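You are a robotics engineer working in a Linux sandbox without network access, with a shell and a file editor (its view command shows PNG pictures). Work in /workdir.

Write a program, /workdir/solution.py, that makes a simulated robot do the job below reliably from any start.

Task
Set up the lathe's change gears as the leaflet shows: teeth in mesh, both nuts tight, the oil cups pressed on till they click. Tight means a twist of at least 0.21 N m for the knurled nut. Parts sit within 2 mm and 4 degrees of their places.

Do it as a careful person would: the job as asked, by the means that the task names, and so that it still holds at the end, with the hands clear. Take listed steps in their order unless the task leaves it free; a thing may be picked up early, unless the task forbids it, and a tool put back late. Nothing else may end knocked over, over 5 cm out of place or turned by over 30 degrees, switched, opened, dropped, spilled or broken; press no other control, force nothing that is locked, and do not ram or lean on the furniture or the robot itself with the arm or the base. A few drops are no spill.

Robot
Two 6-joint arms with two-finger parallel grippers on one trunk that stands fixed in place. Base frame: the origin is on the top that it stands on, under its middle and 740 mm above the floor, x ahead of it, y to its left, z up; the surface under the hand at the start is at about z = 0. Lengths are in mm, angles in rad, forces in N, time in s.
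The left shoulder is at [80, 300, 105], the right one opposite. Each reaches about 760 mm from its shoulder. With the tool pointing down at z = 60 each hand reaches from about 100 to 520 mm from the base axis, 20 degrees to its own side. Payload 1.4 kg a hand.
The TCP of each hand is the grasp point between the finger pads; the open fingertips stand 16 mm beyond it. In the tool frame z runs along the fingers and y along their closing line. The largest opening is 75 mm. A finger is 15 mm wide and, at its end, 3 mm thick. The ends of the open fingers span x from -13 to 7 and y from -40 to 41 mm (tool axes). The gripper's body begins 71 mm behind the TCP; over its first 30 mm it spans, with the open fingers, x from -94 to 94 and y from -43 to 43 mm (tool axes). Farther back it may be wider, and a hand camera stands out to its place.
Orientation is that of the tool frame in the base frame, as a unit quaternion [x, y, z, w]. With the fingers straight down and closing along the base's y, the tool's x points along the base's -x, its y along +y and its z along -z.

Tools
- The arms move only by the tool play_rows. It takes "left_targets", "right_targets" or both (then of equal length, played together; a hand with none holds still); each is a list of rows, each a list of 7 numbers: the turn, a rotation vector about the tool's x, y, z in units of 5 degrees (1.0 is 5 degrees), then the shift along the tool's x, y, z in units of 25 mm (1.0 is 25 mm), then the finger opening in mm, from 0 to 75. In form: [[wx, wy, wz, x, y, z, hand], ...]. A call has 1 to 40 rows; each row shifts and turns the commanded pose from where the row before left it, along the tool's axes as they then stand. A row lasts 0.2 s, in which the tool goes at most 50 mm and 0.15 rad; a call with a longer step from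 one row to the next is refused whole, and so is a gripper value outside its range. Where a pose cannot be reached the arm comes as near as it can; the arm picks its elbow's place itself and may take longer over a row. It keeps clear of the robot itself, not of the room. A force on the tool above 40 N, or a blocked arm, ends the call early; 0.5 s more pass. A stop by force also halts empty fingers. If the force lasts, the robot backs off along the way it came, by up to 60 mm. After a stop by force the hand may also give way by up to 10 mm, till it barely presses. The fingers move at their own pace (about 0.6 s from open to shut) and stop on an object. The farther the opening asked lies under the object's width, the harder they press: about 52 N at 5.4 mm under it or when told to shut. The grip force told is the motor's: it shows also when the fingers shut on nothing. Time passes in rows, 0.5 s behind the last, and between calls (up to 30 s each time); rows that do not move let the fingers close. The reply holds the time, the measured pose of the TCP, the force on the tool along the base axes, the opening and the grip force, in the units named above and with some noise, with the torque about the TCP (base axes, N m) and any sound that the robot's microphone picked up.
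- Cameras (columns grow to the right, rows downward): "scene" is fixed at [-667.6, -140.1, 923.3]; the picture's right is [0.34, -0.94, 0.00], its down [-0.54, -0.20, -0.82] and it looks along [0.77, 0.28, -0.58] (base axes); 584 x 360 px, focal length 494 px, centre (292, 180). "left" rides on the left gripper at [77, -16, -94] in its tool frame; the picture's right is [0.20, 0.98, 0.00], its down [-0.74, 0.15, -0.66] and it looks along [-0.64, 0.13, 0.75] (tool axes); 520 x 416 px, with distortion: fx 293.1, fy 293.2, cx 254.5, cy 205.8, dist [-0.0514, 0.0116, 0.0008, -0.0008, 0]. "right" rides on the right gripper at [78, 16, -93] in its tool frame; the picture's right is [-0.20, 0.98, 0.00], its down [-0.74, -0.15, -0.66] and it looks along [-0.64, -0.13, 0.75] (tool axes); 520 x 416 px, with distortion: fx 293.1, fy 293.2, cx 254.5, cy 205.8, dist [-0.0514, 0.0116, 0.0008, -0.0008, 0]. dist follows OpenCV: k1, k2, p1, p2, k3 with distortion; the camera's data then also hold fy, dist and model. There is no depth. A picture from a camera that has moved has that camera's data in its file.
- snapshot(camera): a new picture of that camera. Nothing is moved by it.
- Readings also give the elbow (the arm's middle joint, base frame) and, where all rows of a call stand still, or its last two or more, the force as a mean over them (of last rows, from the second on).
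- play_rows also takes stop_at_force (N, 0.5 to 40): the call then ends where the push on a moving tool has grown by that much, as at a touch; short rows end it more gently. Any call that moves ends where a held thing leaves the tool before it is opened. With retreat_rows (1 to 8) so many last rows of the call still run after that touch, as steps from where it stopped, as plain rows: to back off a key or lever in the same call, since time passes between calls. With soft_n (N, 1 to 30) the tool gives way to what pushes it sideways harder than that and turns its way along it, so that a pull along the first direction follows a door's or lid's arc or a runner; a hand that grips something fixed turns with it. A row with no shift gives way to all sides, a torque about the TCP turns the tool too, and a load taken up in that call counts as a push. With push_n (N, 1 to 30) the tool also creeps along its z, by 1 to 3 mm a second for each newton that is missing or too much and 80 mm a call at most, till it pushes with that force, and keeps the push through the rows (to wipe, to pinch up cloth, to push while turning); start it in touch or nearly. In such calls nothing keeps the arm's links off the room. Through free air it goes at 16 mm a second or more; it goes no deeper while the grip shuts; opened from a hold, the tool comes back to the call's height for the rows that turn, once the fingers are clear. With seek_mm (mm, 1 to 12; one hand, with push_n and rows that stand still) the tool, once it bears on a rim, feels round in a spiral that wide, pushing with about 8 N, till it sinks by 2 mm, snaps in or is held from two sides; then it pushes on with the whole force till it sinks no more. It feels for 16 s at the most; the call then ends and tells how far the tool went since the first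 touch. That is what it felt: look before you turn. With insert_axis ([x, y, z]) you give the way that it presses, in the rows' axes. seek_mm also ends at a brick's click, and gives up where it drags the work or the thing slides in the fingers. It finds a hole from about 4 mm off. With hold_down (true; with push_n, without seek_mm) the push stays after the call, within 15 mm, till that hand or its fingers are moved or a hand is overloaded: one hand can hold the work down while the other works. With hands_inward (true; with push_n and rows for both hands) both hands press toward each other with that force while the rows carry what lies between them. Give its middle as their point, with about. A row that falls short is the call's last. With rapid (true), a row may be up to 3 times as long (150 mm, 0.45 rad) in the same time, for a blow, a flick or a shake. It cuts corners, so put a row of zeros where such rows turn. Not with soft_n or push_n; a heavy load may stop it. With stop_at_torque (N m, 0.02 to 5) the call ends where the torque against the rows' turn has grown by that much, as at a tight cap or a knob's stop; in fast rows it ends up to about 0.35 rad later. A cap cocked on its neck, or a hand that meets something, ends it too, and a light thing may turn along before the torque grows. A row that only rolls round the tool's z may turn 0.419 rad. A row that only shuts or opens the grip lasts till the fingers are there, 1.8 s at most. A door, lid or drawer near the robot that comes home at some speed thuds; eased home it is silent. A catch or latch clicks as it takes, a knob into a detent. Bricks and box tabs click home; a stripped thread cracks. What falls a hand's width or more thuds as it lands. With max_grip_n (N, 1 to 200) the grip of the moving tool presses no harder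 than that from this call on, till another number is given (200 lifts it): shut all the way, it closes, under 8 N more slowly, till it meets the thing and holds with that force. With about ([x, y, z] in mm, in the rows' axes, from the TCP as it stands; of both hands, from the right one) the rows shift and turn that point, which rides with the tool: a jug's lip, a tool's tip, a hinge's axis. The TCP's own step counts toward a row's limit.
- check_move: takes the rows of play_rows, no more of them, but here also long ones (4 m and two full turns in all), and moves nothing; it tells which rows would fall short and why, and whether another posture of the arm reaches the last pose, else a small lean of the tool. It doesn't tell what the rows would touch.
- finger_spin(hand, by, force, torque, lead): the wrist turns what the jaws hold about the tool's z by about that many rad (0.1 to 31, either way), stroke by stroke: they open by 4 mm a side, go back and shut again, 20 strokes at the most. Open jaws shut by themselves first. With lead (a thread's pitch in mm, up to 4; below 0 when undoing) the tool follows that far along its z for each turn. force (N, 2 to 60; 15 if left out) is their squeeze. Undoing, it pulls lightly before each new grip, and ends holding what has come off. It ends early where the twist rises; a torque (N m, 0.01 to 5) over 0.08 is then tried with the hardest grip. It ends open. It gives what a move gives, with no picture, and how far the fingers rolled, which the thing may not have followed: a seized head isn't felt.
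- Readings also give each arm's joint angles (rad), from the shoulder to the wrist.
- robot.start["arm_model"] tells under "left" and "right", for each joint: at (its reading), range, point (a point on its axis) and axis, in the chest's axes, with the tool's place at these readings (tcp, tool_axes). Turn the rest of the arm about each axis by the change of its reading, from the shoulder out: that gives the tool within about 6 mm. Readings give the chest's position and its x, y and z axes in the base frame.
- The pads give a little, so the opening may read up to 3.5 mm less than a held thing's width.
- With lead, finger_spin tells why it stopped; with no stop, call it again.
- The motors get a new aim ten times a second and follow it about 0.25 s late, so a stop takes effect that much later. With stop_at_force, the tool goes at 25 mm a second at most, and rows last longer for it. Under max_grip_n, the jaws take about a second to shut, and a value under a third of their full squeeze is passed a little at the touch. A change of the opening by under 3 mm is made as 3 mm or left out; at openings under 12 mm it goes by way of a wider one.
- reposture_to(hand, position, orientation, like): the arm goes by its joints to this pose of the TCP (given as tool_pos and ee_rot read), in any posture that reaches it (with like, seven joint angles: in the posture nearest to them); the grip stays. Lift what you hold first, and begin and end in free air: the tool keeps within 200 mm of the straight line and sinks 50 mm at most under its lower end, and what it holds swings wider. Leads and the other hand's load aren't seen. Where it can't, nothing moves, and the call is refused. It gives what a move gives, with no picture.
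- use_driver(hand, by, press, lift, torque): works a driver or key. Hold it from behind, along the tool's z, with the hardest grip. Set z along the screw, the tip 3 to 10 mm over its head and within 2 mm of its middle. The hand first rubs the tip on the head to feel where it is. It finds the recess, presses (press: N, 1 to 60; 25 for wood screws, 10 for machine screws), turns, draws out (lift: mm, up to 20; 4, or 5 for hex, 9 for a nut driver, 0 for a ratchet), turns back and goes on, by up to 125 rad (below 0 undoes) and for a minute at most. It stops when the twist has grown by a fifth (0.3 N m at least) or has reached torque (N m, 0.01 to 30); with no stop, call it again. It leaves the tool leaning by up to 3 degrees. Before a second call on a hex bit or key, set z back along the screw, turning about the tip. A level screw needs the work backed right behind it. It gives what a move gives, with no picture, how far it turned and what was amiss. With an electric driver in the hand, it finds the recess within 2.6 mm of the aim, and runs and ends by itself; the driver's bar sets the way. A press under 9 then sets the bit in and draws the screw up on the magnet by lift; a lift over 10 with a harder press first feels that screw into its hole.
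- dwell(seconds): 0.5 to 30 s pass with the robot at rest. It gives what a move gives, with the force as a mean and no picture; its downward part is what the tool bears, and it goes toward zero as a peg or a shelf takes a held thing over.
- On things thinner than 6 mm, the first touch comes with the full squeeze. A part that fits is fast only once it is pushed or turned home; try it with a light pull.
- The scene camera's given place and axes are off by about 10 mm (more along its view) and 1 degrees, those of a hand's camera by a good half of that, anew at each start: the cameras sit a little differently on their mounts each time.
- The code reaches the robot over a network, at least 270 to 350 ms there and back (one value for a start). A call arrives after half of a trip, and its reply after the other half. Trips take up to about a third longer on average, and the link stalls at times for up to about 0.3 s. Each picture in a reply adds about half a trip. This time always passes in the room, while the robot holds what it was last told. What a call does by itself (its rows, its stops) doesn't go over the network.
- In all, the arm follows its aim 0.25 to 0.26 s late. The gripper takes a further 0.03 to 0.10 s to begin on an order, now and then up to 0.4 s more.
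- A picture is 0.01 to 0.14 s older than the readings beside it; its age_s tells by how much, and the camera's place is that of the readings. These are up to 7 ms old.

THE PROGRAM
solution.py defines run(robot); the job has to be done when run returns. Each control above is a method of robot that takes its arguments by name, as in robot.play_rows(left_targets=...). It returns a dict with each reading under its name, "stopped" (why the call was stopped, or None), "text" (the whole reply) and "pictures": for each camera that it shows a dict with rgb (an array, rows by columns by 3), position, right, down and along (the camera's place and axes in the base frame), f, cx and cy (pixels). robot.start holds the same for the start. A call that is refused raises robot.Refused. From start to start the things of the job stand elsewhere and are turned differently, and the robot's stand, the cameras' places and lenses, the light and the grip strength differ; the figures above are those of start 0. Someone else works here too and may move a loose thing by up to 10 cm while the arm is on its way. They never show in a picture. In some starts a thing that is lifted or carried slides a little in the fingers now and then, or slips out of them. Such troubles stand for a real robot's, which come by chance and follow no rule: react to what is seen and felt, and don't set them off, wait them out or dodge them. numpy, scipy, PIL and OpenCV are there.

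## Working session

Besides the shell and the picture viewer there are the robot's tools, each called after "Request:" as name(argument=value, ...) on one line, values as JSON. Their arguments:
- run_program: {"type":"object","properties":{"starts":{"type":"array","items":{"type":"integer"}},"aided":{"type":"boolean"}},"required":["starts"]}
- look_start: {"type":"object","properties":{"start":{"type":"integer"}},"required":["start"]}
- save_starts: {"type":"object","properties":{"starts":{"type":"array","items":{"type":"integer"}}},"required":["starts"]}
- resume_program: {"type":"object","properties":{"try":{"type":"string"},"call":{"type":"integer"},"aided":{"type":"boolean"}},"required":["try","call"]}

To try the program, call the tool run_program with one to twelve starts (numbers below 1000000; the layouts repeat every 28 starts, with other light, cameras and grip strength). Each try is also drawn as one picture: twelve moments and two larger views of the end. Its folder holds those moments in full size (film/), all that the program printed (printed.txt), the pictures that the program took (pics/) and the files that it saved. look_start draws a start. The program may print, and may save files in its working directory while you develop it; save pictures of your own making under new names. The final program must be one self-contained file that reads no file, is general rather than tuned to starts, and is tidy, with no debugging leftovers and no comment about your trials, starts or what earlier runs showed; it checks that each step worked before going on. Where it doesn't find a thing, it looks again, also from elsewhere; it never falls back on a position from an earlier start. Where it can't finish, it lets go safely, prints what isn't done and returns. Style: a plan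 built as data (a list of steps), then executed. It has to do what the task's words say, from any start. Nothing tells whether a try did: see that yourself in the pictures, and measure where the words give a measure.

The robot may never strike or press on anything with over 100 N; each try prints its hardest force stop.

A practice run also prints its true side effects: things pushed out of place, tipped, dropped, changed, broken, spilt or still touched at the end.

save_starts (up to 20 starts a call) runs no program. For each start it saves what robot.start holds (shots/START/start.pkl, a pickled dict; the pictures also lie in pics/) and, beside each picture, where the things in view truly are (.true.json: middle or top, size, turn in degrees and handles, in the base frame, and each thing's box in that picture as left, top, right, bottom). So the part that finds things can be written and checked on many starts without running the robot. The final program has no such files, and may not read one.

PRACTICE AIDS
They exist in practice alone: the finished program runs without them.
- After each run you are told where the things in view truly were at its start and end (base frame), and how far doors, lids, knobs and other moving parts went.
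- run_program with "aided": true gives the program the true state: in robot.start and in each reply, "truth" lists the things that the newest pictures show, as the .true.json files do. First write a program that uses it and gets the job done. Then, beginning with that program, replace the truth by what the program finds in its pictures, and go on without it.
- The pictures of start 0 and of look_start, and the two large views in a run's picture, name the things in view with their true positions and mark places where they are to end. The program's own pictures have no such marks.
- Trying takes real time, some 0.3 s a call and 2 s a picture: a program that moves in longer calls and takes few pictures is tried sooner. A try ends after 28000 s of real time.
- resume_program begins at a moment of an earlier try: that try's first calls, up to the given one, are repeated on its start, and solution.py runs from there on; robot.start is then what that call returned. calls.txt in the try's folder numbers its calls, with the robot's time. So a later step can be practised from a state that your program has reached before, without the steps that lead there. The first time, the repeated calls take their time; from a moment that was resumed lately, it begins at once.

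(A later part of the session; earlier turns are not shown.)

```bash
cd /workdir && cat src/10_fetch.py
```

```text
# ---------------------------------------------------------------- picking up and setting down

TURNS = (0, 0.3, -0.3, 0.6, -0.6, 0.9, -0.9, 1.2, -1.2, 1.5, -1.5, 1.8, -1.8)
TILTS = (0.22, 0.35, 0.1, 0.47, -0.05, -0.2, 0.6, -0.35, 0.7, 0.8, -0.5, 0.87, 0.94, 1.0)


class Hemmed(Failure):
    """There is no clear way to a part."""


def tilt_in(in_hand):
    """The tilt of the hand at which the part in it is upright."""
    return np.arctan2(-in_hand[0, 2], -in_hand[2, 2])


def by_ends(in_hand):
    return abs(in_hand[1, 2]) > 0.7


def can_tip_over(kind, in_hand):
    """Whether an overturned gear is held so that the hand can turn it far enough to fall on its face."""
    return kind in OVERTURNING and -2.32 < tilt_in(in_hand) < -1.5


def trouble_with(kind, in_hand):
    """The cost of a grip that does not suit: least if it can stand the part up, most if it must lay it down twice."""
    tilt = tilt_in(in_hand)
    if kind.teeth and abs(tilt) > 1.5:
        return 2 if can_tip_over(kind, in_hand) else 13
    return 7 if by_ends(in_hand) else 4 if -0.92 < tilt < 1.02 else 7 if -2.49 < tilt < 0 else 10 if 0 < tilt < 2.6 else 13


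@dataclass
class Grasp:
    """One way to take hold of a part: the heading and tilt of the fingers, and how far they open beyond it."""
    arm: Arm
    kind: Kind
    heading: float
    tilt: float
    spare: float = 24.0
    flush: bool = False         # the fingertips go down to what the part lies on
    endwise: bool = False       # they take a lying part by its two ends
    by_teeth: bool = False      # they take an overturned gear, whose hub they cannot reach

    @property
    def width(self):
        return self.kind.height - 1 if self.endwise else 2 * self.kind.radius - 1.5 if self.by_teeth else self.kind.grip[0]

    @property
    def opening(self):
        return self.width + self.spare

    @property
    def low(self):
        """The height of the fingertips over the part's underside; fingers that lean far keep farther off a gear's teeth."""
        return 1.5 if self.flush else self.kind.grip[1] + 4 * max(abs(self.tilt) - 0.45, 0) * bool(self.kind.teeth)

    def tool(self, frame, above=0.0):
        """The hand's pose round a part that is at this frame."""
        heading, anchor, level = self.heading, frame[:3, 3], underside(self.kind, frame)
        if self.kind.slab:
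            heading += wrap(yaw_of(frame) - heading, np.pi)
        elif lies(frame):
            heading += wrap(pointing(frame) + self.endwise * np.pi / 2 - heading, np.pi)
            anchor = apply(frame, UP * self.kind.height * (0.5 if self.endwise else 0.72))
        elif leans(frame):
            anchor, level = apply(frame, UP * (self.low + 4)), frame[2, 3]
        axes = hand_axes(heading, self.tilt)
        height = level + self.low + 16 * np.cos(self.tilt) + 7 * abs(np.sin(self.tilt))
        return pose((anchor - axes @ [4.5 * self.tilt, 0, 12]) * [1, 1, 0] + UP * (height + above), axes)

    def over(self, frame):
        return self.tool(frame, self.kind.height - self.low + 5 + 5 * leans(frame))

    def hover(self, frame):
        return self.over(frame) @ pose((0, 0, -20))

    def end_on(self, frame):
        """Whether the hover would show a fallen part too flatly to measure it."""
        return not stands(frame) and self.tilt > 0.4

    def lookouts(self, frame):
        steeper = views(self.arm, apply(frame, self.kind.middle), 70, turns=(0, 0.4, -0.4), tilts=(0.22, 0.35, 0.5, 0.65))
        return steeper if self.end_on(frame) else [self.hover(frame)]

    def clearance(self, router, frame):
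        """The least room that the hand has on its way down and while it shuts."""
        stations = []
        for tool, margin in ((self.tool, 0.05), (self.over, 0.02), (self.hover, 0.05)):
            stations.append(self.arm.within_reach(tool(frame), margin))
            if stations[-1] is None:
                return -np.inf
        low, over, high = stations
        return min(router.clearance(q, gap) for q, gap in
                   ((low, self.opening), (low, self.width), ((low + over) / 2, self.opening), (high, self.opening)))


def lies_low(bench, kind, frame):
    """Whether the fingertips must go right down to what a part lies on."""
    raised = leans(frame) or frame[2, 3] > (RACK_FLOOR if bench.on_rack(frame[:3, 3]) else PLATE.slab[1]) + 3
    return lies(frame) or kind is WASHER and not raised


def headings_for(bench, arm, kind, frame):
    """The headings from which a part may be taken, each with whether that is by its ends."""
    if lies(frame):
        return [(pointing(frame) + quarter * np.pi / 2, quarter % 2 == 1) for quarter in range(4)]
    if kind.slab or leans(frame):
        along = yaw_of(frame) if kind.slab else pointing(frame)
    elif lies_low(bench, kind, frame) and bench.on_rack(frame[:3, 3]):
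        along = yaw_of(bench.rack)
    else:
        return [(arm.bearing(frame[:3, 3]) + turned, False) for turned in TURNS]
    return [(along + half + aside, False) for half in (0, np.pi) for aside in ((0,) if kind.slab else (0, 0.15, -0.15))]


def grasps(bench, arm, thing, suits, least):
    """An arm's ways to take a part with at least some room, each with its cost: roomy ones first, and those that suit."""
    kind, frame, ranked = thing.kind, thing.frame, []
    router, bearing = Router(bench, arm, but=thing, alone=True), arm.bearing(frame[:3, 3])
    flush, headings = lies_low(bench, kind, frame), headings_for(bench, arm, kind, frame)
    for tilt in TILTS:
        costs, suited = [], None
        for (heading, endwise), spare in itertools.product(headings, (24, 14, 8)[:2 + (least < 0)]):
            grasp = Grasp(arm, kind, heading, tilt, spare, flush, endwise, kind in OVERTURNING and overturned(frame))
            room = grasp.clearance(router, frame)
            if room > least:
                in_hand = inverse(grasp.tool(frame)) @ frame
                suited = arm is bench.main and suits(in_hand) if suited is None else suited
                failures = sum(old.arm is arm and old.tilt == tilt and abs(wrap(old.heading - heading)) < 0.2 for old in thing.tried)
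                costs.append((3 * abs(tilt - TILTS[0]) + 0.5 * abs(wrap(heading - bearing)) + (24 - spare) / 12 + 2 * failures
                              + 0.6 * max(8 - room, 0) + (0 if suited else trouble_with(kind, in_hand)), grasp))
        ranked += sorted(costs, key=lambda pair: pair[0])[:4]
        if ranked and min(cost for cost, _ in ranked) < 0.5:
            break
    return sorted(ranked, key=lambda pair: pair[0])


def choices(bench, things, suits, least):
    """The things, each with a grasp: the main arm's good ones, then those that take more trouble."""
    costly = []
    for thing in things:
        ranked = grasps(bench, bench.main, thing, suits, least)
        good = [(thing, grasp) for cost, grasp in ranked[:6] if cost < 6]
        yield from good
        costly += [(cost, thing, grasp) for cost, grasp in ranked[len(good):]]
    for thing in things:
        costly += [(cost + 1, thing, grasp) for cost, grasp in grasps(bench, bench.helper, thing, suits, least)]
    yield from (choice[1:] for choice in sorted(costly, key=lambda choice: choice[0])[:30])


def as_expected(frame, expected):
    """Whether a part is near enough to where and how it was thought to be for the same grasp."""
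    shift, agreement = (frame - expected)[:3, 3], frame[:3, 2] @ expected[:3, 2]
    return np.linalg.norm(shift) < 12 and abs(shift[2]) < 4 and agreement > (0.9 if lies(frame) else 0.985)


def approach(bench, find, suits, least):
    """Takes a hand to just above one of the things that find gives, and measures it; returns it and the grasp."""
    for _ in range(8):
        for thing, grasp in choices(bench, find(), suits, least):
            arm, expected = grasp.arm, thing.frame
            take_turn(bench, arm)
            if Router(bench, arm).travel(grasp.lookouts(expected), 0, grasp.opening):
                break
        else:
            raise Hemmed("there is no clear way to the part")
        picture, seen = look_round(bench, arm)
        if thing not in seen or not bench.measure_part(arm, picture, thing):
            thing.trust = min(thing.trust, bench.TRUSTED)
            bench.lose(thing.kind, expected[:3, 3])
        elif as_expected(thing.frame, expected):
            thing.tried.append(grasp)
            if grasp.clearance(Router(bench, arm, but=thing), thing.frame) > least and (
                    not grasp.end_on(expected) or Router(bench, arm).travel([grasp.hover(thing.frame)], margin=0)):
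                return thing, grasp
    raise Failure("the part could not be seen well from close by")


def lift(arm, height):
    """Raises the hand by a height, or as far as it reaches."""
    for share in (1, 0.6, 0.3):
        top = shifted(arm.tool, UP * height * share)
        if arm.within_reach(top) is not None:
            return arm.go(arm.line(top), pace=15)


def take_hold(arm, thing, grasp):
    """Goes down round a part and shuts the fingers on it."""
    tool, arm.width = grasp.tool(thing.frame), grasp.width
    over = grasp.over(thing.frame)
    arm.go(arm.line(over) + arm.line(shifted(tool, UP * 2), over), pace=8)
    arm.settle(tool, 1.2, 2.0)
    if grasp.flush or arm.tool[2, 3] - tool[2, 3] > 2.5:
        arm.go([arm.reach(shifted(tool, -UP * 2 * grasp.flush))], pace=3, push=1.5, free=False)
    if arm.tool[2, 3] - tool[2, 3] > 3.5:
        raise Failure(f"the fingers did not get down round the {thing.kind.name}")
    arm.play([], then_open=0, max_grip_n=200)
    if not arm.holds:
        raise Failure(f"the fingers missed the {thing.kind.name}")
    arm.held = thing
    if grasp.flush or thing.kind.slab:
        sunk = grasp.low if grasp.flush else tool[2, 3] - arm.tool[2, 3]
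        arm.in_hand = inverse(shifted(tool, -UP * sunk)) @ thing.frame
    else:
        arm.in_hand = inverse(arm.tool) @ thing.frame
        arm.in_hand[1, 3] -= apply(arm.in_hand, UP * (grasp.low + 5))[1]


def pick_up(bench, find, suits, least=1.0):
    """Lifts one of the things that find gives off the table; returns the arm that has it."""
    thing, grasp = approach(bench, find, suits, least)
    take_hold(grasp.arm, thing, grasp)
    bench.loose.remove(thing)
    lift(grasp.arm, 25)
    check_hold(grasp.arm)
    return grasp.arm


def let_go(arm, kind, spare=14):
    """Opens the fingers and draws them up off whatever lies between them."""
    arm.held = None
    arm.release(arm.opening or max(arm.width, arm.gap) + spare)
    lift(arm, kind.height - kind.grip[1] + 25)


def check_hold(arm):
    if not arm.holds:
        raise Failure(f"the {arm.held.kind.name} slipped out of the fingers")


def putting(arm, place, heading, tilt):
    """The hand's pose at which the held part touches the table at a place."""
    kind, tool = arm.held.kind, pose(rotation=hand_axes(heading, tilt))
    frame = tool @ arm.in_hand
    return shifted(tool, place - apply(frame, kind.middle) * [1, 1, 0] - UP * underside(kind, frame))


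def settled(kind, frame):
    """How a part comes to rest on the table that is let go at this frame."""
    middle = apply(frame, kind.middle)
    if lies(frame):
        return laid(kind, middle, pointing(frame))
    standing = upright(*middle[:2], 0, yaw_of(frame))
    return standing if stands(frame) else end_for_end(kind, standing)


def resting_tilts(kind, in_hand):
    """For each way in which a held part may rest, upright first: the tilts of the hand at which it is let go."""
    if by_ends(in_hand):
        yield TILTS[:4]
        return
    for quarters in (0, 1, -1, 2) if kind in ROLLING else (0, 2):
        tilt = wrap(tilt_in(in_hand) + quarters * np.pi / 2)
        leans = (0, 0.12, 0.24, 0.35)[:4 if kind in ROLLING else 2] if abs(tilt) > 0.5 else (0,)
        yield [tilt - np.sign(tilt) * lean for lean in leans if -0.8 < tilt - np.sign(tilt) * lean < 1.05]


def free_places(bench, kind, margin, farthest):
    """Bare places between the robot and the leaflet, those that lie best for the main arm first."""
    middle, main = bench.plate.frame[:3, 3] * [1, 1, 0], bench.main
    room = Room([block for shape in bench.shapes() for block in blocks_of(*shape)])
    radius = max(kind.radius, kind.height / 2)
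    costs = [(abs(main.distance(place) - 320) + 0.3 * np.linalg.norm(place - middle) + 150 * (not bare), place)
             for place, bare in bench.table_spots()
             if place[0] > 20 + 0.15 * abs(place[1]) and apply(inverse(bench.rack), place)[1] < 30
             and np.linalg.norm(place - middle) < 400 and 200 < main.distance(place) < farthest
             and room.clearance(np.r_[place + UP * 10, radius][None]) > margin]
    return [place for _, place in sorted(costs, key=lambda pair: pair[0])]


def puttings(bench, arm):
    """Places, headings and tilts for setting the held part down: first those from which it is best taken again."""
    kind, main = arm.held.kind, bench.main
    router, afterwards = Router(bench, arm), Router(bench, main, alone=True)

    def askew(putting_as):
        frame = putting(arm, *putting_as) @ arm.in_hand
        return abs(wrap(pointing(frame) + np.pi - main.bearing(putting_as[0]))) if lies(frame) else 0

    def handy(frame):
        if stands(frame):
            return Grasp(main, kind, main.bearing(frame[:3, 3]), TILTS[0]).clearance(afterwards, frame) > 6
        heading = pointing(frame) + np.pi if lies(frame) else main.bearing(frame[:3, 3])
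        grasp = Grasp(main, kind, heading, 0.87, by_teeth=True) if kind.teeth else Grasp(main, kind, heading, 0.8, flush=lies(frame))
        return grasp.clearance(afterwards, frame) > 4
    for tilts, strict in itertools.product(resting_tilts(kind, arm.in_hand), (True, False)):
        for tilt, place in itertools.product(tilts, free_places(bench, kind, *((35, 490) if strict else (8, 620)))):
            for way in sorted(((place, arm.bearing(place) + turned, tilt) for turned in TURNS), key=askew):
                tool = putting(arm, *way)
                low = arm.within_reach(tool, 0.05)
                if (low is not None and router.clearance(low, arm.width + 14, loaded=False) > 2
                        and (not strict or handy(settled(kind, tool @ arm.in_hand)))):
                    yield way


def set_down(bench, arm):
    """Puts the held part on a free place of the table, upright if the grip allows it."""
    thing, router = arm.held, Router(bench, arm)
    for way in itertools.islice(puttings(bench, arm), 200):
        if router.travel([shifted(putting(arm, *way), UP * 20)], margin=0):
            break
    else:
        raise Failure(f"there is no place to set the {thing.kind.name} down")
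    check_hold(arm)
    bench.measure_held(arm, look_round(bench, arm)[0])
    arm.settle(shifted(putting(arm, *way), UP * 7), 2.0, 4.0)
    arm.go(arm.line(shifted(putting(arm, *way), -UP * 3)), pace=3, push=1.5, free=False)
    thing.put(settled(thing.kind, arm.tool @ arm.in_hand))
    thing.tried.clear()
    bench.loose.append(thing)
    let_go(arm, thing.kind)


def tip_over(bench, arm):
    """Lets an overturned gear go just above a free place, turned so far that it comes down on its face."""
    kind, tilt = arm.held.kind, tilt_in(arm.in_hand) + 1.03
    ways = itertools.product((50, 57), free_places(bench, kind, 45, 520)[:40], (2.0, -2.0))
    tools = (shifted(putting(arm, place, arm.bearing(place) + turned, tilt), UP * rise) for rise, place, turned in ways)
    if not Router(bench, arm).travel(tools, margin=0):
        return set_down(bench, arm)
    bench.lose(kind, arm.tool[:3, 3])
    let_go(arm, kind)


def make_room(bench, kind):
    """Moves aside a loose part that lies close to one of this kind; tells whether there was one to move."""
    pairs = [(overlap(thing, other), other) for thing in bench.candidates(kind) for other in bench.loose
             if other.kind is not kind and other.trust > bench.TRUSTED and not bench.on_rack(other.frame[:3, 3])]
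    for nearness, other in sorted(pairs, key=lambda pair: -pair[0]):
        with contextlib.suppress(Hemmed):
            if nearness > -25:
                set_down(bench, pick_up(bench, lambda: [other] if other.trust > bench.TRUSTED else [], lambda _: False))
                return True
    return False


def fetch(bench, kind, suits):
    """Takes a part into the main hand, in a grip that suits; by way of the table if no such grip reaches it."""
    find = functools.partial(search, bench, kind)
    for _ in range(7):
        try:
            arm = pick_up(bench, find, suits)
        except Hemmed:
            if make_room(bench, kind) or look_everywhere(bench, kind, besides=bench.candidates(kind)):
                continue
            arm = pick_up(bench, find, suits, least=-2.5)
        if arm is bench.main and suits(arm.in_hand):
            return
        (tip_over if can_tip_over(kind, arm.in_hand) else set_down)(bench, arm)
    raise Failure(f"the {kind.name} could not be taken in a suitable grip")
```

```bash
cd /workdir && cat src/11_fitting.py src/12_plan.py
```

```text
# ---------------------------------------------------------------- putting a part on its stud

class Stuck(Failure):
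    """A part goes no farther down its stud."""


def agreed_height(views):
    """Of the heights that some views suggest with their qualities, the one that the best two support most."""
    def support(height):
        votes = [max((each for each in view if abs(each[1] - height) < 1.8), default=(0, height)) for view in views]
        return tuple(np.mean(sorted(votes)[-2:], axis=0))
    return max((support(height) for view in views for _, height in view), default=(0, 0))


class Fitting:
    """One step of the plan: a part's way from the table to its seat. Heights are those of its underside."""

    HOVER = 117.0
    BUSHING_TOP = 69.5
    SHOULDER, THREAD_TOP, PITCH = 89.6, 91.0, 1.5
    SINK = 0.12         # mm by which the readings sink for each newton of push
    HARDEST = 26.0      # N
    TIGHT = 0.36        # N m as read: what is asked, the wrist's friction and a margin

    def __init__(self, bench, step):
        self.bench, self.arm, self.step, self.kind, self.seat = bench, bench.main, step, step.kind, step.seat
        self.entry = self.BUSHING_TOP if self.kind.rounds[-1][4] > 8 else TIPS["A" if self.kind is BAR else step.stud]
        self.yaw, self.aside = 0.0, np.zeros(2)
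        self.found, self.fast = None, False     # where it was last seen, from the foot of the stud; tight or clicked
        self.tolerance, self.extra_twist = 2.2 if self.kind is CUP else 1.3, 0.06
        self.arm.clicks = 0

    # ---- poses

    @property
    def axis(self):
        return self.bench.plate.frame @ upright(STUDS[self.step.stud], 0)

    @property
    def place(self):
        """The part in the hand, from the foot of the stud."""
        return inverse(self.axis) @ self.arm.tool @ self.arm.in_hand

    @property
    def height(self):
        return self.place[2, 3] + self.SINK * self.arm.push

    def tool_for(self, height, turned=0.0, aside=(0, 0)):
        return self.axis @ upright(*(self.aside + aside), height, self.yaw + turned) @ inverse(self.arm.in_hand)

    def yaws(self, in_hand):
        """The part's turns on the stud at which the hand has room from above it down to its seat."""
        arm, router = self.arm, Router(self.bench, self.arm, alone=True)
        ahead = arm.bearing(self.axis[:3, 3]) - heading_of(self.axis @ inverse(in_hand))
        for yaw in sorted((0, np.pi), key=lambda each: abs(wrap(each - ahead))) if self.kind.slab else ahead + np.array(TURNS):
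            stations = [arm.within_reach(self.axis @ upright(0, 0, height, yaw) @ inverse(in_hand), 0.06)
                        for height in (self.HOVER, (self.HOVER + self.seat) / 2, self.seat)]
            if all(q is not None and router.clearance(q, self.kind.grip[0] + 14, loaded=False) > 0.5 for q in stations):
                yield yaw

    def suits(self, in_hand):
        """Whether the part can be fitted as it sits in the hand."""
        return not by_ends(in_hand) and -0.1 < tilt_in(in_hand) < 0.53 and any(True for _ in self.yaws(in_hand))

    def arc(self, sense, height, gap, roll):
        """The hand's way round the stud as far as it can go, in steps of roll (rad)."""
        router, tools = Router(self.bench, self.arm), []
        while len(tools) * roll < 4.2:
            tool = self.tool_for(height, sense * roll * (len(tools) + 1))
            q = self.arm.within_reach(tool, 0.1)
            if q is None or router.clearance(q, gap, loaded=False) < 0:
                break
            tools.append(tool)
        return tools

    # ---- getting the part onto the stud

    def line_up(self):
        """Carries the part over the stud and measures both there."""
        bench, arm, self.aside, self.fast = self.bench, self.arm, np.zeros(2), False
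        take_turn(bench, arm)
        asides = [(0, across) for across in ((0, 40, -40) if self.kind.slab else (0,))]
        for self.yaw, aside in itertools.islice(itertools.product(self.yaws(arm.in_hand), asides), 6):
            if not Router(bench, arm).travel([self.tool_for(self.HOVER, aside=aside)], margin=0):
                continue
            check_hold(arm)
            picture = bench.look(arm)
            slid = bench.measure_held(arm, picture)
            if slid is not None and slid > 4.5 and self.kind.height > 10:
                set_down(bench, arm)
                raise Failure(f"the {self.kind.name} slid in the fingers")
            if slid is not None and (bench.measure_plate(arm, picture) or bench.recognise_plate(arm, picture)):
                if np.linalg.norm(self.place[:2, 3] - aside) < 15 and arm.within_reach(self.tool_for(self.seat)) is not None:
                    break
        else:
            raise Failure(f"the {self.kind.name} could not be lined up with the stud")
        if any(aside):
            arm.go(arm.line(self.tool_for(self.HOVER)), pace=15)
        if self.entry == self.BUSHING_TOP:
            tip = TIPS[self.step.stud]
            arm.settle(self.tool_for(tip + 6), 1.5, 3.0)
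            self.descend(tip - 9, push=0, pace=8)
            if self.height > tip - 3:
                raise Failure(f"the {self.kind.name} caught on the tip of the stud")
            arm.go(arm.line(self.tool_for(self.entry + 7)), pace=10)
        arm.settle(self.tool_for(self.entry + 4.5), 0.9, 3.0)

    def move(self, tools, push, pace=5.0, **options):
        """Takes the hand through some poses while the part bears on the stud."""
        self.arm.go([self.arm.reach(tool) for tool in tools], pace=pace, push=push, free=False, **options)
        check_hold(self.arm)

    def descend(self, height, push, pace=5.0):
        self.move([self.tool_for(height)], push, pace)

    def stir(self, force, push):
        """Presses the part round in a circle, and rocks it about the stud's axis, while pushing it down."""
        arm, height, rock, tools = self.arm, self.height - 1, 0.015 if self.kind.slab else 0.07, []
        for angle in np.arange(1, 13) * np.pi / 6:
            q = arm.reach(self.tool_for(height, rock * np.sin(2 * angle)))
            tools.append(arm.tool_at(q + arm.give(q, force * direction(angle))))
        self.move(tools + [self.tool_for(height)], push, pace=20)

    def aim_anew(self, number):
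        """Lifts the part off the stud's rim and holds it over the next point of a spiral."""
        self.aside = 0.9 * np.sqrt(number) * direction(2.4 * number)[:2]
        self.descend(self.height + 4, push=0)
        self.arm.settle(self.tool_for(self.entry + 3.5), 0.7, 2.5)

    def turn_teeth(self, number):
        """Lifts a gear off its neighbour's teeth and turns it by a part of a tooth."""
        shares = wrap(0.38 * np.array([number - 1, number]), 1.0)
        height, turned = self.seat + 15, (shares[1] - shares[0]) * 2 * np.pi / self.kind.teeth
        self.move([self.tool_for(height), self.tool_for(height, turned)], push=0)
        self.yaw += turned

    def lower(self, goal, meshing=False, hardest=HARDEST, patience=9):
        """Slides the part down to a height, pushing harder where it is snug and working it past what it catches on."""
        push, lowest, caught_at, catches = 0.0, self.height, np.inf, 0
        while self.height > goal + 1.5:
            entering = self.height > self.entry - 3
            aim = self.height - 7 if entering else max(self.height - 16 + push / 3, goal - 3)
            self.descend(aim, push, 2.5 if entering else 5.0)
            if np.linalg.norm(self.place[:2, 3]) > 7:
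                raise Failure(f"the {self.kind.name} went beside the stud")
            height, on_rim = self.height, self.height > self.entry - 3
            on_teeth = meshing and 6 < height - self.seat < 12.5
            snug = self.entry == self.BUSHING_TOP and not on_rim and not on_teeth
            push = float(np.clip(push + (0.4 if snug else 0.17) * (height - aim), 0, 3 if on_rim else hardest))
            stalled, lowest = height > lowest - 1.2, min(height, lowest)
            if stalled and height < goal + 3:
                break
            if stalled:
                caught_at, catches = (height, 1) if height < caught_at - 3 else (caught_at, catches + 1)
                if catches > patience:
                    raise Stuck(f"the {self.kind.name} sticks {height - goal:.0f} mm above its seat")
                if on_teeth:
                    self.turn_teeth(catches)
                elif on_rim and catches % 2 == 0:
                    self.aim_anew(catches // 2 - 1)
                elif not snug:
                    self.stir(1 + catches / (8 if on_rim else 3), push=3)
                elif push >= hardest:
                    self.stir(1.5 + catches / 2, push=0.75 * hardest)

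    # ---- the ways of bringing a part home

    def slide_on(self, meshing=False):
        self.lower(self.seat, meshing)
        self.descend(self.height - 4, min(self.arm.push + 6, self.HARDEST + 2))

    def thread_on(self):
        """Brings a washer over the shoulder of the thread and down till the fingertips, which stand out below it, touch."""
        self.lower(self.seat + 5.5)
        self.descend(self.seat, push=2)

    def ease_on(self):
        """Shuffles the bar over the shoulders of the threads; pushed against one, it would turn in the fingers."""
        self.lower(self.SHOULDER + 2.5)
        height = self.SHOULDER - 4
        for number in range(9):
            if self.height < height + 2:
                break
            strokes = [(0.014 * (k % 3 - 1), (2 + number / 3) * direction(2.6 * k + number)[:2]) for k in range(5) if number]
            self.move([self.tool_for(height, *stroke) for stroke in strokes] + [self.tool_for(height)], push=0, pace=2.5)
        try:
            self.lower(self.seat, hardest=10, patience=5)
        except Stuck:
            self.arm.go(self.arm.line(self.tool_for(self.HOVER)), pace=5, free=False)
            set_down(self.bench, self.arm)
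            raise
        self.descend(self.height - 4, push=6)

    def mesh_in(self):
        self.slide_on(meshing=True)

    def drop_on_dogs(self):
        """Turns the gear until the pockets under it fall over the dogs of the gear below."""
        self.lower(self.seat + 4)
        self.descend(self.seat - 1, push=2)
        riding, roll = self.height, 0.08
        for sense in (-1, 1):
            tools = self.arc(sense, self.seat - 1, self.kind.grip[0] + 14, roll)
            while tools and self.height > max(riding - 2.6, self.seat + 1):
                self.move(tools[:10], push=2, pace=15)
                self.yaw, tools = self.yaw + sense * roll * len(tools[:10]), tools[10:]
        self.descend(self.height - 3, push=6)

    def screw_on(self):
        """Runs the nut down its thread stroke by stroke, and tightens it."""
        roll, gap = 0.13, self.kind.grip[0] + 15
        self.lower(self.THREAD_TOP)
        height = min(self.height, self.THREAD_TOP)
        for _ in range(25):
            began = self.yaw
            if not self.tighten(height) and not self.run_down(height, gap, roll):
                self.tighten(height)
            if self.fast:
                return
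            height = max(height - self.PITCH * ((began - self.yaw + 0.5) % (2 * np.pi) - 0.5) / (2 * np.pi), self.seat)
            self.grip_anew(height, gap, roll)
        raise Failure("the nut does not come tight")

    def grip_anew(self, height, gap, roll):
        """Opens the fingers, turns them back round the nut and shuts them on it again."""
        arm = self.arm
        arm.release(gap)
        tools = self.arc(1, height + 0.5, gap, roll)
        self.yaw += roll * len(tools)
        arm.go([arm.reach(tool) for tool in tools or [self.tool_for(height)]], pace=20)
        arm.settle(self.tool_for(height + 0.5), 3.5, 2.2)
        arm.play([], then_open=0)
        check_hold(arm)

    def run_down(self, height, gap, roll):
        """Turns the nut as far as the hand can go; tells whether it ran freely all the way."""
        try:
            self.move(self.arc(-1, height - 1, gap, roll) or [self.tool_for(height)], push=2, pace=20, stop_at_torque=0.18)
            return True
        except Stopped as stop:
            if "torque" not in str(stop):
                raise
            return False
        finally:
            self.yaw = yaw_of(self.place)

    def tighten(self, height):
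        """Turns the nut a little; if it resists, on by small steps and with a harder grip. Tells whether it resisted."""
        resists = False
        for grip in (25, 25, 35, 35, 50, 50, 50, 50):
            tools = self.arc(-1, height - 0.5, self.kind.grip[0], 0.05)[:3 if resists else 4]
            if len(tools) < 3:
                break
            self.move(tools, push=1.5, pace=7, max_grip_n=grip)
            self.yaw, twist = yaw_of(self.place), self.arm.reply[self.arm.side + "_torque"][2]
            resists, self.fast = resists or twist > 0.2, twist > self.TIGHT + self.extra_twist
            if self.fast or not resists:
                break
        self.extra_twist = max(self.extra_twist - 0.02 * resists, 0)    # the pads may slip before they give that much
        return resists

    def snap_on(self):
        """Presses the cup harder and harder until it clicks: in the grip, and then on its top."""
        arm = self.arm
        self.lower(self.seat + 1)
        touch = arm.reach(self.tool_for(self.height - 2))
        for push in (8, 14, 19, 23, 27):
            if not arm.clicks and self.height > self.seat - 2:
                arm.lean(touch, push)
        if not arm.clicks:
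            axes = hand_axes(heading_of(arm.tool), TILTS[0])
            top = pose(apply(self.axis, UP * (self.seat + self.kind.height)) - axes @ (4, 0, 16), axes)
            let_go(arm, self.kind)
            arm.play([], then_open=0)
            arm.settle(shifted(top, UP * 7), 1.2, 2.5)
            arm.go([arm.reach(top)], pace=2.5, push=2, free=False)
            for push in (10, 18, 25, 30, 35):
                if not arm.clicks:
                    arm.lean(arm.reach(top), push)
        self.fast = arm.clicks > 0

    # ---- checking, and trying again

    def inspect(self, brought_home):
        """Looks how the part sits on the stud: from several sides, unless it was brought home and seems to be there."""
        bench, arm, top = self.bench, self.arm, apply(self.axis, UP * (self.seat + self.kind.height))
        heights = np.arange(self.seat - 2.5, self.entry + 3, 2.5)
        ledges = (self.entry - 8, self.entry - 2) if self.entry == self.BUSHING_TOP else (self.SHOULDER,)
        upright_views, askew, support = [], [], 0
        for turned in (0, 0.7, -0.7):
            poses = views(arm, top, max(140 - top[2], 55), turns=(turned, turned / 2))
            if not turned and self.at_stud or Router(bench, arm).travel(poses):
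                picture = bench.look(arm)
                bench.measure_plate(arm, picture)
                upright_views.append(bench.heights_on_stud(picture, self.kind, self.axis, heights))
                support, height = agreed_height(upright_views)
                self.found = upright(0, 0, height) if support > 0.45 else None
                if brought_home and self.home and support > 0.52 or len(upright_views) > 1 and support > 0.62:
                    return
                if self.kind not in (BAR, CUP):
                    askew.append(bench.leaning_on_stud(picture, self.kind, self.axis, ledges))
        quality, place = max(askew, key=lambda each: each[0], default=(0, None))
        if quality > max(0.68, support + 0.08):
            self.found = place

    @property
    def at_stud(self):
        return np.linalg.norm((self.arm.tool - self.axis)[:2, 3]) < 60

    @property
    def home(self):
        return self.found is not None and not leans(self.found) and self.found[2, 3] < self.seat + self.tolerance

    def take_again(self):
        """Takes hold of the part where it sits on the stud, and sets it straight."""
        bench, arm = self.bench, self.arm
        thing, router = Thing(bench.belief, self.kind, self.axis @ self.found), Router(bench, arm)
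        for _, grasp in grasps(bench, arm, thing, self.suits, least=0)[:12]:
            if router.travel([grasp.hover(thing.frame)], 0, grasp.opening):
                break
        else:
            raise Failure(f"there is no clear way to the {self.kind.name} on its stud")
        take_hold(arm, thing, grasp)
        self.yaw, self.aside = yaw_of(self.place), np.zeros(2)
        if leans(self.found):
            self.descend(self.height + 2, push=0)

    def withdraw(self, brought_home=False):
        """Leaves the part if it is on the stud and brings the hands up; then looks at the stud if it may be there."""
        bench, main, at_stud = self.bench, self.arm, self.at_stud
        for arm in bench.arms:
            if arm.held and not arm.holds:
                bench.lose(arm.held.kind, arm.tool[:3, 3])
                arm.held = None
            threaded = arm is main and np.linalg.norm(self.place[:2, 3]) < 8 and self.height < self.entry - 3
            if arm.held and not threaded:
                self.found = None
                lift(arm, max(self.HOVER - self.height, 5) if arm is main and at_stud else 15)
            elif arm.tool[2, 3] < 150 or arm.held:
                let_go(arm, self.kind)
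        if not main.held and (at_stud or self.found is not None or not bench.candidates(self.kind)):
            lift(main, max(140 - main.tool[2, 3], 1))
            take_turn(bench, main)
            self.inspect(brought_home)
            if self.found is None and at_stud:
                bench.lose(self.kind, self.axis[:3, 3])

    def attempt(self, afresh):
        """One try at bringing the part home, from wherever it is; afresh, with a new grip even if it is in the hand."""
        bench, arm = self.bench, self.arm
        for each in bench.arms:
            usable = each is arm and each.held and each.held.kind is self.kind and self.suits(arm.in_hand)
            if each.held and (afresh or not usable):
                set_down(bench, each)
        if self.found is not None:
            self.take_again()
        else:
            if not arm.held:
                fetch(bench, self.kind, self.suits)
            self.line_up()
        self.step.way(self)

    def carry_out(self):
        bench = self.bench
        for number in range(10):
            try:
                self.attempt(afresh=number % 2 == 0)
                brought_home = True
            except Failure as trouble:
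                print(f"Trouble with the {self.kind.name}: {trouble}.")
                bench.toppled.add(self.kind)
                brought_home = False
            with contextlib.suppress(Failure):
                self.withdraw(brought_home)
            if self.home and (self.fast or self.kind not in (NUT, CUP)):
                bench.fitted.append((self.kind, upright(STUDS[self.step.stud], 0, self.seat)))
                bench.wanted.remove(self.kind)
                bench.last_known = None
                return
            self.tolerance += 0.3 * (self.found is not None and self.tolerance < 1.8)
        raise Failure(f"the {self.kind.name} could not be fitted on stud {self.step.stud}")


# ---------------------------------------------------------------- the plan

@dataclass(frozen=True)
class Step:
    kind: Kind
    stud: str
    seat: float         # the height of the part's underside when it is home
    way: object = Fitting.slide_on


PLAN = [
    Step(BUSHING, "A", 18.5), Step(BUSHING, "B", 18.5), Step(BUSHING, "C", 18.5),
    Step(STEEL, "A", 21.7), Step(IRON, "B", 21.7, Fitting.mesh_in), Step(SPACER, "C", 21.7),
    Step(SPACER, "A", 45.4), Step(BRASS, "B", 45.4, Fitting.drop_on_dogs), Step(FIBER, "C", 45.4, Fitting.mesh_in),
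    Step(BAR, "B", 70.0, Fitting.ease_on),
    Step(WASHER, "A", 78.0, Fitting.thread_on), Step(WASHER, "C", 78.0, Fitting.thread_on),
    Step(NUT, "A", 82.0, Fitting.screw_on), Step(NUT, "C", 82.0, Fitting.screw_on),
    Step(CUP, "A", 97.2, Fitting.snap_on), Step(CUP, "B", 83.0, Fitting.snap_on), Step(CUP, "C", 97.2, Fitting.snap_on),
]


def clear_hands(bench):
    """Sets down whatever is still held and draws both arms back."""
    for arm in bench.arms:
        with contextlib.suppress(Failure):
            if arm.held:
                set_down(bench, arm)
        with contextlib.suppress(Failure):
            rest(bench, arm)


def run(robot):
    bench, to_do = Bench(robot, [step.kind for step in PLAN]), list(PLAN)
    try:
        survey(bench)
        while to_do:
            Fitting(bench, to_do[0]).carry_out()
            to_do.pop(0)
    except Exception as trouble:    # whatever it is, the hands are cleared before the end
        print(f"Giving up: {trouble}.")
    clear_hands(bench)
    print("Not done: " + ", ".join(f"{step.kind.name} on {step.stud}" for step in to_do) if to_do else "All done.")
```

```bash
cd /workdir && cat src/09_survey.py src/04_room.py; cat exp/ed.py; cat exp/t_over3.py; cat dev/cfg.py dev/cfg2.py; cat dev/drop2.py
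```

```text
# ---------------------------------------------------------------- getting to know the bench

def inward(arm):
    """The sense of turning that takes an arm toward the other."""
    return -np.sign(arm.chain.base[1])


def rest(bench, arm, bearing=None, opening=None):
    """Draws the hand up and in over its own base."""
    bearing = arm.rest_bearing if bearing is None else bearing
    poses = [lookout(arm, bearing, radius, arm.rest_height, tilt) for radius in (150, 200) for tilt in (0.1, 0.4, 0.8)]
    arm.resting = Router(bench, arm).travel(poses, -10, opening)


def find_plate(bench):
    """Finds the plate from afar, and makes the arm that is nearer to it the main one. Returns its pictures."""
    for turned in (0, 0.6, 1.2, 1.8):
        for arm in bench.arms:
            rest(bench, arm, arm.rest_bearing + inward(arm) * turned, opening=0)
        frame, score = vote_plate([bench.look(arm) for arm in [None, *bench.arms]], pose((300, 0, 0)), 450)
        if score > 0.4:
            bench.plate = Thing(bench.belief, PLATE, frame, Thing.UNSURE)
            arm = min(bench.arms, key=lambda each: each.distance(frame[:3, 3]))
            pictures = practise(bench, arm)
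            if arm.practised:
                bench.main = arm
                return pictures
            bench.plate = None
    raise Failure("the gear plate was not found")


def practise(bench, arm):
    """Looks at the plate from several sides to learn the arm's errors; returns the pictures that showed it."""
    pictures, cameras = [], []
    for turned, distance in ((0, 165), (0.7, 145), (-0.7, 145), (0, 130), (0.35, 200), (-0.35, 240), (0, 300), (0.5, 300)):
        poses = views(arm, apply(bench.plate.frame, PLATE.middle), distance, turns=(turned, turned / 2))
        if len(pictures) < 4 and Router(bench, arm).travel(poses, opening=0):
            picture = bench.look(arm)
            if pictures and bench.measure_plate(arm, picture) or bench.recognise_plate(arm, picture):
                pictures.append(picture)
                cameras.append(inverse(bench.plate.frame) @ picture.camera)
    for picture, camera in zip(pictures, cameras):
        picture.camera = bench.plate.frame @ camera
    arm.practised = len(pictures) >= 2
    return pictures


def find_rack_and_leaflet(bench, pictures):
    """Places the rack by the bar that lies on it, and the leaflet that stands behind it."""
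    middle = bench.plate.frame[:3, 3]
    bar, score = vote_bar(pictures, upright(*middle[:2]), 300)
    if score < 0.4:
        return False
    if apply(inverse(bar), middle)[1] > 0:
        bar = bar @ upright(0, 0, 0, np.pi)
    leaflet = vote_leaflet(pictures, bar @ pose((0, 100, 0)))[0]
    bench.rack = bar @ pose((52, 0, 0))
    bench.fixtures += [(LEAFLET, leaflet @ LEAFLET_LEAN), (RACK, bench.rack)]
    return True


def take_turn(bench, arm):
    """Gets the other arm out of this one's way."""
    for other in bench.arms:
        if other is not arm and not other.resting:
            rest(bench, other)


def look_round(bench, arm):
    """Takes a picture and learns from all that it shows; returns it, and the loose parts in it."""
    picture = bench.look(arm)
    bench.measure_plate(arm, picture)
    return picture, bench.review(picture)


def sweep(arm, radius, tilt, bearings):
    """For each bearing, poses that look outward over the table."""
    for bearing in bearings:
        yield arm, [lookout(arm, bearing * inward(arm), radius + farther, z, tilt + lean)
                    for z in (155, 180) for farther in (0, 40, -60, -110) for lean in (0, 0.15, 0.3)]


def near_sweep(arm, shift=0.0):
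    return sweep(arm, 130, 0.02, np.array((-0.7, -0.1, 0.5, 1.1, 1.7, 2.2, 2.6)) + shift)


def survey(bench):
    """Finds the plate, the rack and the leaflet, and the parts that lie near."""
    for arm in bench.arms:
        if not any(arm.find_mount(data) for data in itertools.chain([bench.robot.start["pictures"][arm.side]],
                                                                    (arm.snapshot() for _ in range(2)))):
            print(f"The {arm.side} fingers do not show well in their camera.")
    pictures = find_plate(bench)
    for arm, poses in near_sweep(bench.main):
        if Router(bench, arm).travel(poses):
            pictures.append(bench.look(arm))
            bench.measure_plate(arm, pictures[-1])
    if not find_rack_and_leaflet(bench, pictures):
        raise Failure("the tie bar was not found on its rack")
    for picture in pictures:
        bench.review(picture)
    take_turn(bench, bench.helper)
    for picture in practise(bench, bench.helper):
        bench.review(picture)


def visit(bench, arm, poses):
    """Looks round from the first of these poses that the arm can get to."""
    take_turn(bench, arm)
    if Router(bench, arm).travel(poses, opening=0):
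        look_round(bench, arm)


def search_places(bench):
    """Arms, each with poses to look from, that together cover the table; other poses after each search in vain."""
    main, helper, shift = bench.main, bench.helper, wrap(0.19 * bench.searches, 0.5)
    bearings = np.array((1.9, 1.4, 0.9, 0.4, -0.1, -0.6)) + shift
    yield from sweep(main, 300, 0.25, bearings)
    yield from near_sweep(helper, shift)
    yield from near_sweep(main, shift)
    for point in apply(bench.plate.frame, [(x, y, 0) for x in (-110, 0, 110) for y in (-75, 75)]):
        turned = 0.7 * np.sign(wrap(main.bearing(bench.plate.frame[:3, 3]) - main.bearing(point))) + 2 * shift
        yield main, views(main, point, 140, turns=(turned, turned / 2, 0), tilts=(-0.1, 0.1, 0.3, 0.5, 0.7))
    yield from sweep(main, 440, 0.55, bearings[1:] + 0.2)
    yield from sweep(helper, 300, 0.25, bearings[:4])


def look_everywhere(bench, kind, besides=()):
    """Looks over the table until a part of a kind is known, besides some; tells whether one is."""
    for arm, poses in search_places(bench):
        if not set(bench.candidates(kind)) - set(besides):
            visit(bench, arm, poses)
    return bool(set(bench.candidates(kind)) - set(besides))


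def search(bench, kind):
    """The parts of a kind. Looks round where one went missing, and everywhere if none is known."""
    main, point, bench.last_known = bench.main, bench.last_known, None
    enough = min(len(bench.candidates(kind, bench.SURE)) + 1, bench.wanted.count(kind))
    for turned in () if point is None else (0, 0.9, -0.9):
        if len(bench.candidates(kind, bench.SURE)) < enough:
            visit(bench, main, views(main, point, 150, turns=(turned, turned / 2)))
    if not look_everywhere(bench, kind):
        bench.toppled.add(kind)
        bench.searches += 1
        raise Failure(f"no {kind.name} was found")
    return bench.candidates(kind)


# ---------------------------------------------------------------- room to move

def balls_along(start, end, radius):
    """A row of overlapping balls: x, y, z, radius."""
    count = int(np.linalg.norm(np.subtract(end, start)) / (1.3 * radius)) + 2
    return np.c_[np.linspace(start, end, count), np.full(count, radius)]


# Sections of a finger: z, half thickness, far edge, near edge.
FINGER_SECTIONS = ((14, 1.8, -7, 7), (8, 2.3, -12, 8), (1, 2.7, -18, 9), (-7, 3.2, -24, 9), (-16, 4.5, -31, 9),
                   (-27, 6.5, -39, 9), (-40, 9, -49, 10), (-60, 13, -95, 10))
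FINGER_BALLS = np.vstack([balls_along((far + half, half, z), (near - half, half, z), half)
                          for z, half, far, near in FINGER_SECTIONS])
BODY_BALLS = np.vstack([balls_along((-74, y, -92), (-5, y, -92), 23) for y in (-21, 21)]
                       + [balls_along((-44, 0, -115), (-44, 0, -185), 31)])
CAMERA_BALLS = np.vstack([[(85, 16, -103, 21)], balls_along((0, 0, -125), (72, 14, -118), 13)])


def hand_balls(gap, camera_side):
    """The hand in its own frame. Parts far from the fingertips are less sure, and so made larger."""
    finger = FINGER_BALLS + [0, gap / 2, 0, 0]
    balls = np.vstack([finger, finger * [1, -1, 1, 1], BODY_BALLS, CAMERA_BALLS * [1, camera_side, 1, 1]])
    balls[:, 3] += 0.05 * (14 - balls[:, 2])
    return balls


def placed(frame, balls):
    return np.c_[apply(frame, balls[:, :3]), balls[:, 3]]


@functools.cache
def thing_balls(kind):
    points = outline(kind, UP * 1000, teeth=False)[0][::2] if kind.slab else np.vstack(solids(kind))
    return np.c_[points, np.full(len(points), 2.0)]


def blocks_of(kind, frame):
    """A thing as rounded blocks: the frame of the middle, then three half sides and the corner radius."""
    blocks = [(frame @ pose((x, 0, (top + bottom) / 2)), (0, 0, (top - bottom) / 2, radius))
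              for x, radius, bottom, top, _ in kind.rounds if top > bottom]
    if kind.slab:
        bottom, top, (_, _, corner), (length, width, _) = kind.slab
        blocks.append((frame @ pose(UP * (top + bottom) / 2), (length - corner, width - corner, (top - bottom) / 2, corner)))
    return blocks


def rod(start, end, radius):
    """A round block from one point to another."""
    way = np.subtract(end, start)
    axes = Rotation.align_vectors([way], [UP])[0].as_matrix()
    return pose(np.add(start, end) / 2, axes), (0, 0, np.linalg.norm(way) / 2 + radius / 3, radius)


class Room:
    """Blocks to keep away from."""

    def __init__(self, blocks):
        self.inward = np.array([inverse(frame)[:3] for frame, _ in blocks])
        self.sizes = np.array([size for _, size in blocks], float)

    def clearance(self, balls):
        """The least distance between the balls and the blocks."""
        local = self.inward[:, :, :3] @ balls[:, :3].T + self.inward[:, :, 3:]
        beyond = np.abs(local) - self.sizes[:, :3, None]
        sideways = np.hypot(*np.maximum(beyond[:, :2], 0).swapaxes(0, 1)) - self.sizes[:, 3:]
        return (np.hypot(np.maximum(sideways, 0), np.maximum(beyond[:, 2], 0)) - balls[:, 3]).min()
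def sub(path,old,new,count=1):
    path='/workdir/src/'+path if not path.startswith('/') else path
    t=open(path).read()
    assert t.count(old)>=1,(path,old)
    assert count!=1 or t.count(old)==1,(path,old,t.count(old))
    open(path,'w').write(t.replace(old,new))
def between(path,first,last,new):
    path='/workdir/src/'+path
    t=open(path).read();assert t.count(first)==1,(first,t.count(first));a=t.index(first);b=t.index(last,a+1) if last else len(t)
    open(path,'w').write(t[:a]+new+t[b:])
from rec import *
import time
b,arm,p,e=get('054_start300',50)
b.review(p);T=b.candidates(BRASS);print([(t.frame[:3,3],t.frame[2,2],t.trust) for t in T])
f=Fitting(b,PLAN[7])
t0=time.time()
for cost,g in grasps(b,arm,T[0],f.suits,1)[:4]: print(round(cost,1),g.tilt,round(g.heading-arm.bearing(T[0].frame[:3,3]),2),g.spare,g.clearance(Router(b,arm,but=T[0]),T[0].frame))
print(time.time()-t0)
g=grasps(b,arm,T[0],f.suits,1)[0][1];tool=g.tool(T[0].frame)
arm.held=T[0];b.loose.remove(T[0]);arm.in_hand=inverse(tool)@T[0].frame;arm.q=arm.reach(shifted(tool,UP*25));arm.gap=43
print(tilt_in(arm.in_hand),can_tip_over(BRASS,arm.in_hand))
R=Router(b,arm);tilt=tilt_in(arm.in_hand)+1.03
P=free_places(b,BRASS,45,490);print(len(P))
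for rise in(50,57):
    out=[]
    for place in P[:25]:
        for turned in (2,-2):
            q=arm.within_reach(shifted(putting(arm,place,arm.bearing(place)+turned,tilt),UP*rise))
            if q is not None: out.append((round(R.clearance(q,43)),round(arm.distance(place)),turned,R.clearance(q,43)>0 and len(R.route(q,43) or [])))
    print(rise,len(out),out[:14],time.time()-t0)
DEVCAP=1100;DEVSTEPS=17
DEVCAP=620;DEVSTEPS=17
H=(118,58)
MODES={0:drops([(BRASS,'over')]*3+[(STEEL,'over')]*3+[(NUT,'rim')]*3),
9:drops([(STEEL,'over')]*2+[(BRASS,'over')]*2+[(NUT,'rim')]*2+[(NUT,h) for h in H*5]),
2:drops([(k,h) for k in(BRASS,STEEL) for h in (170,118,58)*5]),
3:drops([(BUSHING,h) for h in H*7]),
4:drops([(k,h) for k in(WASHER,FIBER,IRON,BAR) for h in H*3]),
5:drops([(k,h) for k in(CUP,SPACER) for h in H*4])}
def drops(jobs):
    def mode(spy):
        rng=np.random.default_rng(int(abs(spy.start['left_tool_pos'][0])*10));b=Bench(spy,[s.kind for s in PLAN]);survey(b);arm=b.main
        cand=Bench.candidates;hidden=[]
        def true(kind,near):
            T=[t for t in truth() if NAMES.get(t['name']) is kind]
            t=min(T,key=lambda t:np.linalg.norm((np.array(t['centre'])-near)[:2]),default=None)
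            return t and f"tilt {t['tilt']} z {t['centre'][2]:.0f} off {np.linalg.norm((np.array(t['centre'])-near)[:2]):.0f}"
        for kind,how in jobs:
            f=Fitting(b,[s for s in PLAN if s.kind is kind][0]);log('=====',kind.name,how)
            try:
                suits=f.suits if how not in('over','rim') else (lambda h:not by_ends(h) and .84<tilt_in(h)<1.05)
                if arm.held and not(arm.held.kind is kind and suits(arm.in_hand)): set_down(b,arm)
                Bench.candidates=cand
                if not arm.held:
                    arm2=pick_up(b,functools.partial(search,b,kind),suits)
                    if arm2 is not arm or not suits(arm.in_hand): set_down(b,arm2);fetch(b,kind,suits)
                router=Router(b,arm);P=free_places(b,kind,40,450);P=[p for p in P if np.linalg.norm(p-b.plate.frame[:3,3])<300];P=[P[i] for i in rng.permutation(len(P))]
                if how in('over','rim'):
                    tilt=tilt_in(arm.in_hand)-(2.3 if how=='over' else np.pi/2)
                    assert router.travel((shifted(putting(arm,p,arm.bearing(p)+t,tilt),UP*r) for r in((60,70,80) if how=='over' else(3,6,10)) for p in P[:30] for t in(2,-2)),margin=0)
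                    at=arm.tool[:3,3];let_go(arm,kind)
                else:
                    tilt=tilt_in(arm.in_hand)
                    def start(p):
                        q=arm.joints_for(putting(arm,p,arm.bearing(p),tilt));return shifted(putting(arm,p,arm.bearing(p),tilt),UP*how)
                    way=direction(rng.uniform(0,6.3))*45
                    if kind.slab: assert router.travel(shifted(putting(arm,p,arm.bearing(p),tilt),UP*how-way) for p in P)
                    else: assert router.travel(shifted(start(p),-way) for p in P)
                    ends=arm.line(shifted(arm.tool,2*way));path=arm.steps(arm.q,ends[-1],30,.14);at=arm.tool[:3,3]+way
                    arm.opening=min(arm.width+25,75);arm.held=None
                    with contextlib.suppress(Stopped): arm.play(path)
                    lift(arm,30)
                spy.dwell(seconds=1.5);b.look(None)
                print('DROP',kind.name,how,true(kind,at))
                hidden[:]=[t.frame[:3,3] for t in cand(b,kind)];b.lose(kind,at)
                Bench.candidates=lambda s,k,trust=.3:[t for t in cand(s,k,trust) if k is not kind or all(np.linalg.norm(t.frame[:3,3]-h)>25 for h in hidden)]
            except (Failure,AssertionError) as e:
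                print('fail before',kind.name,repr(e)[:60])
                if arm.held and not arm.holds: b.lose(kind,arm.tool[:3,3]);arm.held=None
                if not arm.held: let_go(arm,kind)
                continue
            for attempt in range(2):
                try:
                    if arm.held: set_down(b,arm)
                    fetch(b,kind,f.suits);log('RECOVERED',kind.name,true(kind,arm.tool[:3,3]));break
                except Failure as e:
                    print('fail',kind.name,str(e)[:50]);b.toppled.add(kind)
                    for a in b.arms:
                        if a.held and not a.holds: b.lose(kind,a.tool[:3,3]);a.held=None
                        if not a.held and a.tool[2,3]<150: let_go(a,kind)
    return mode
```

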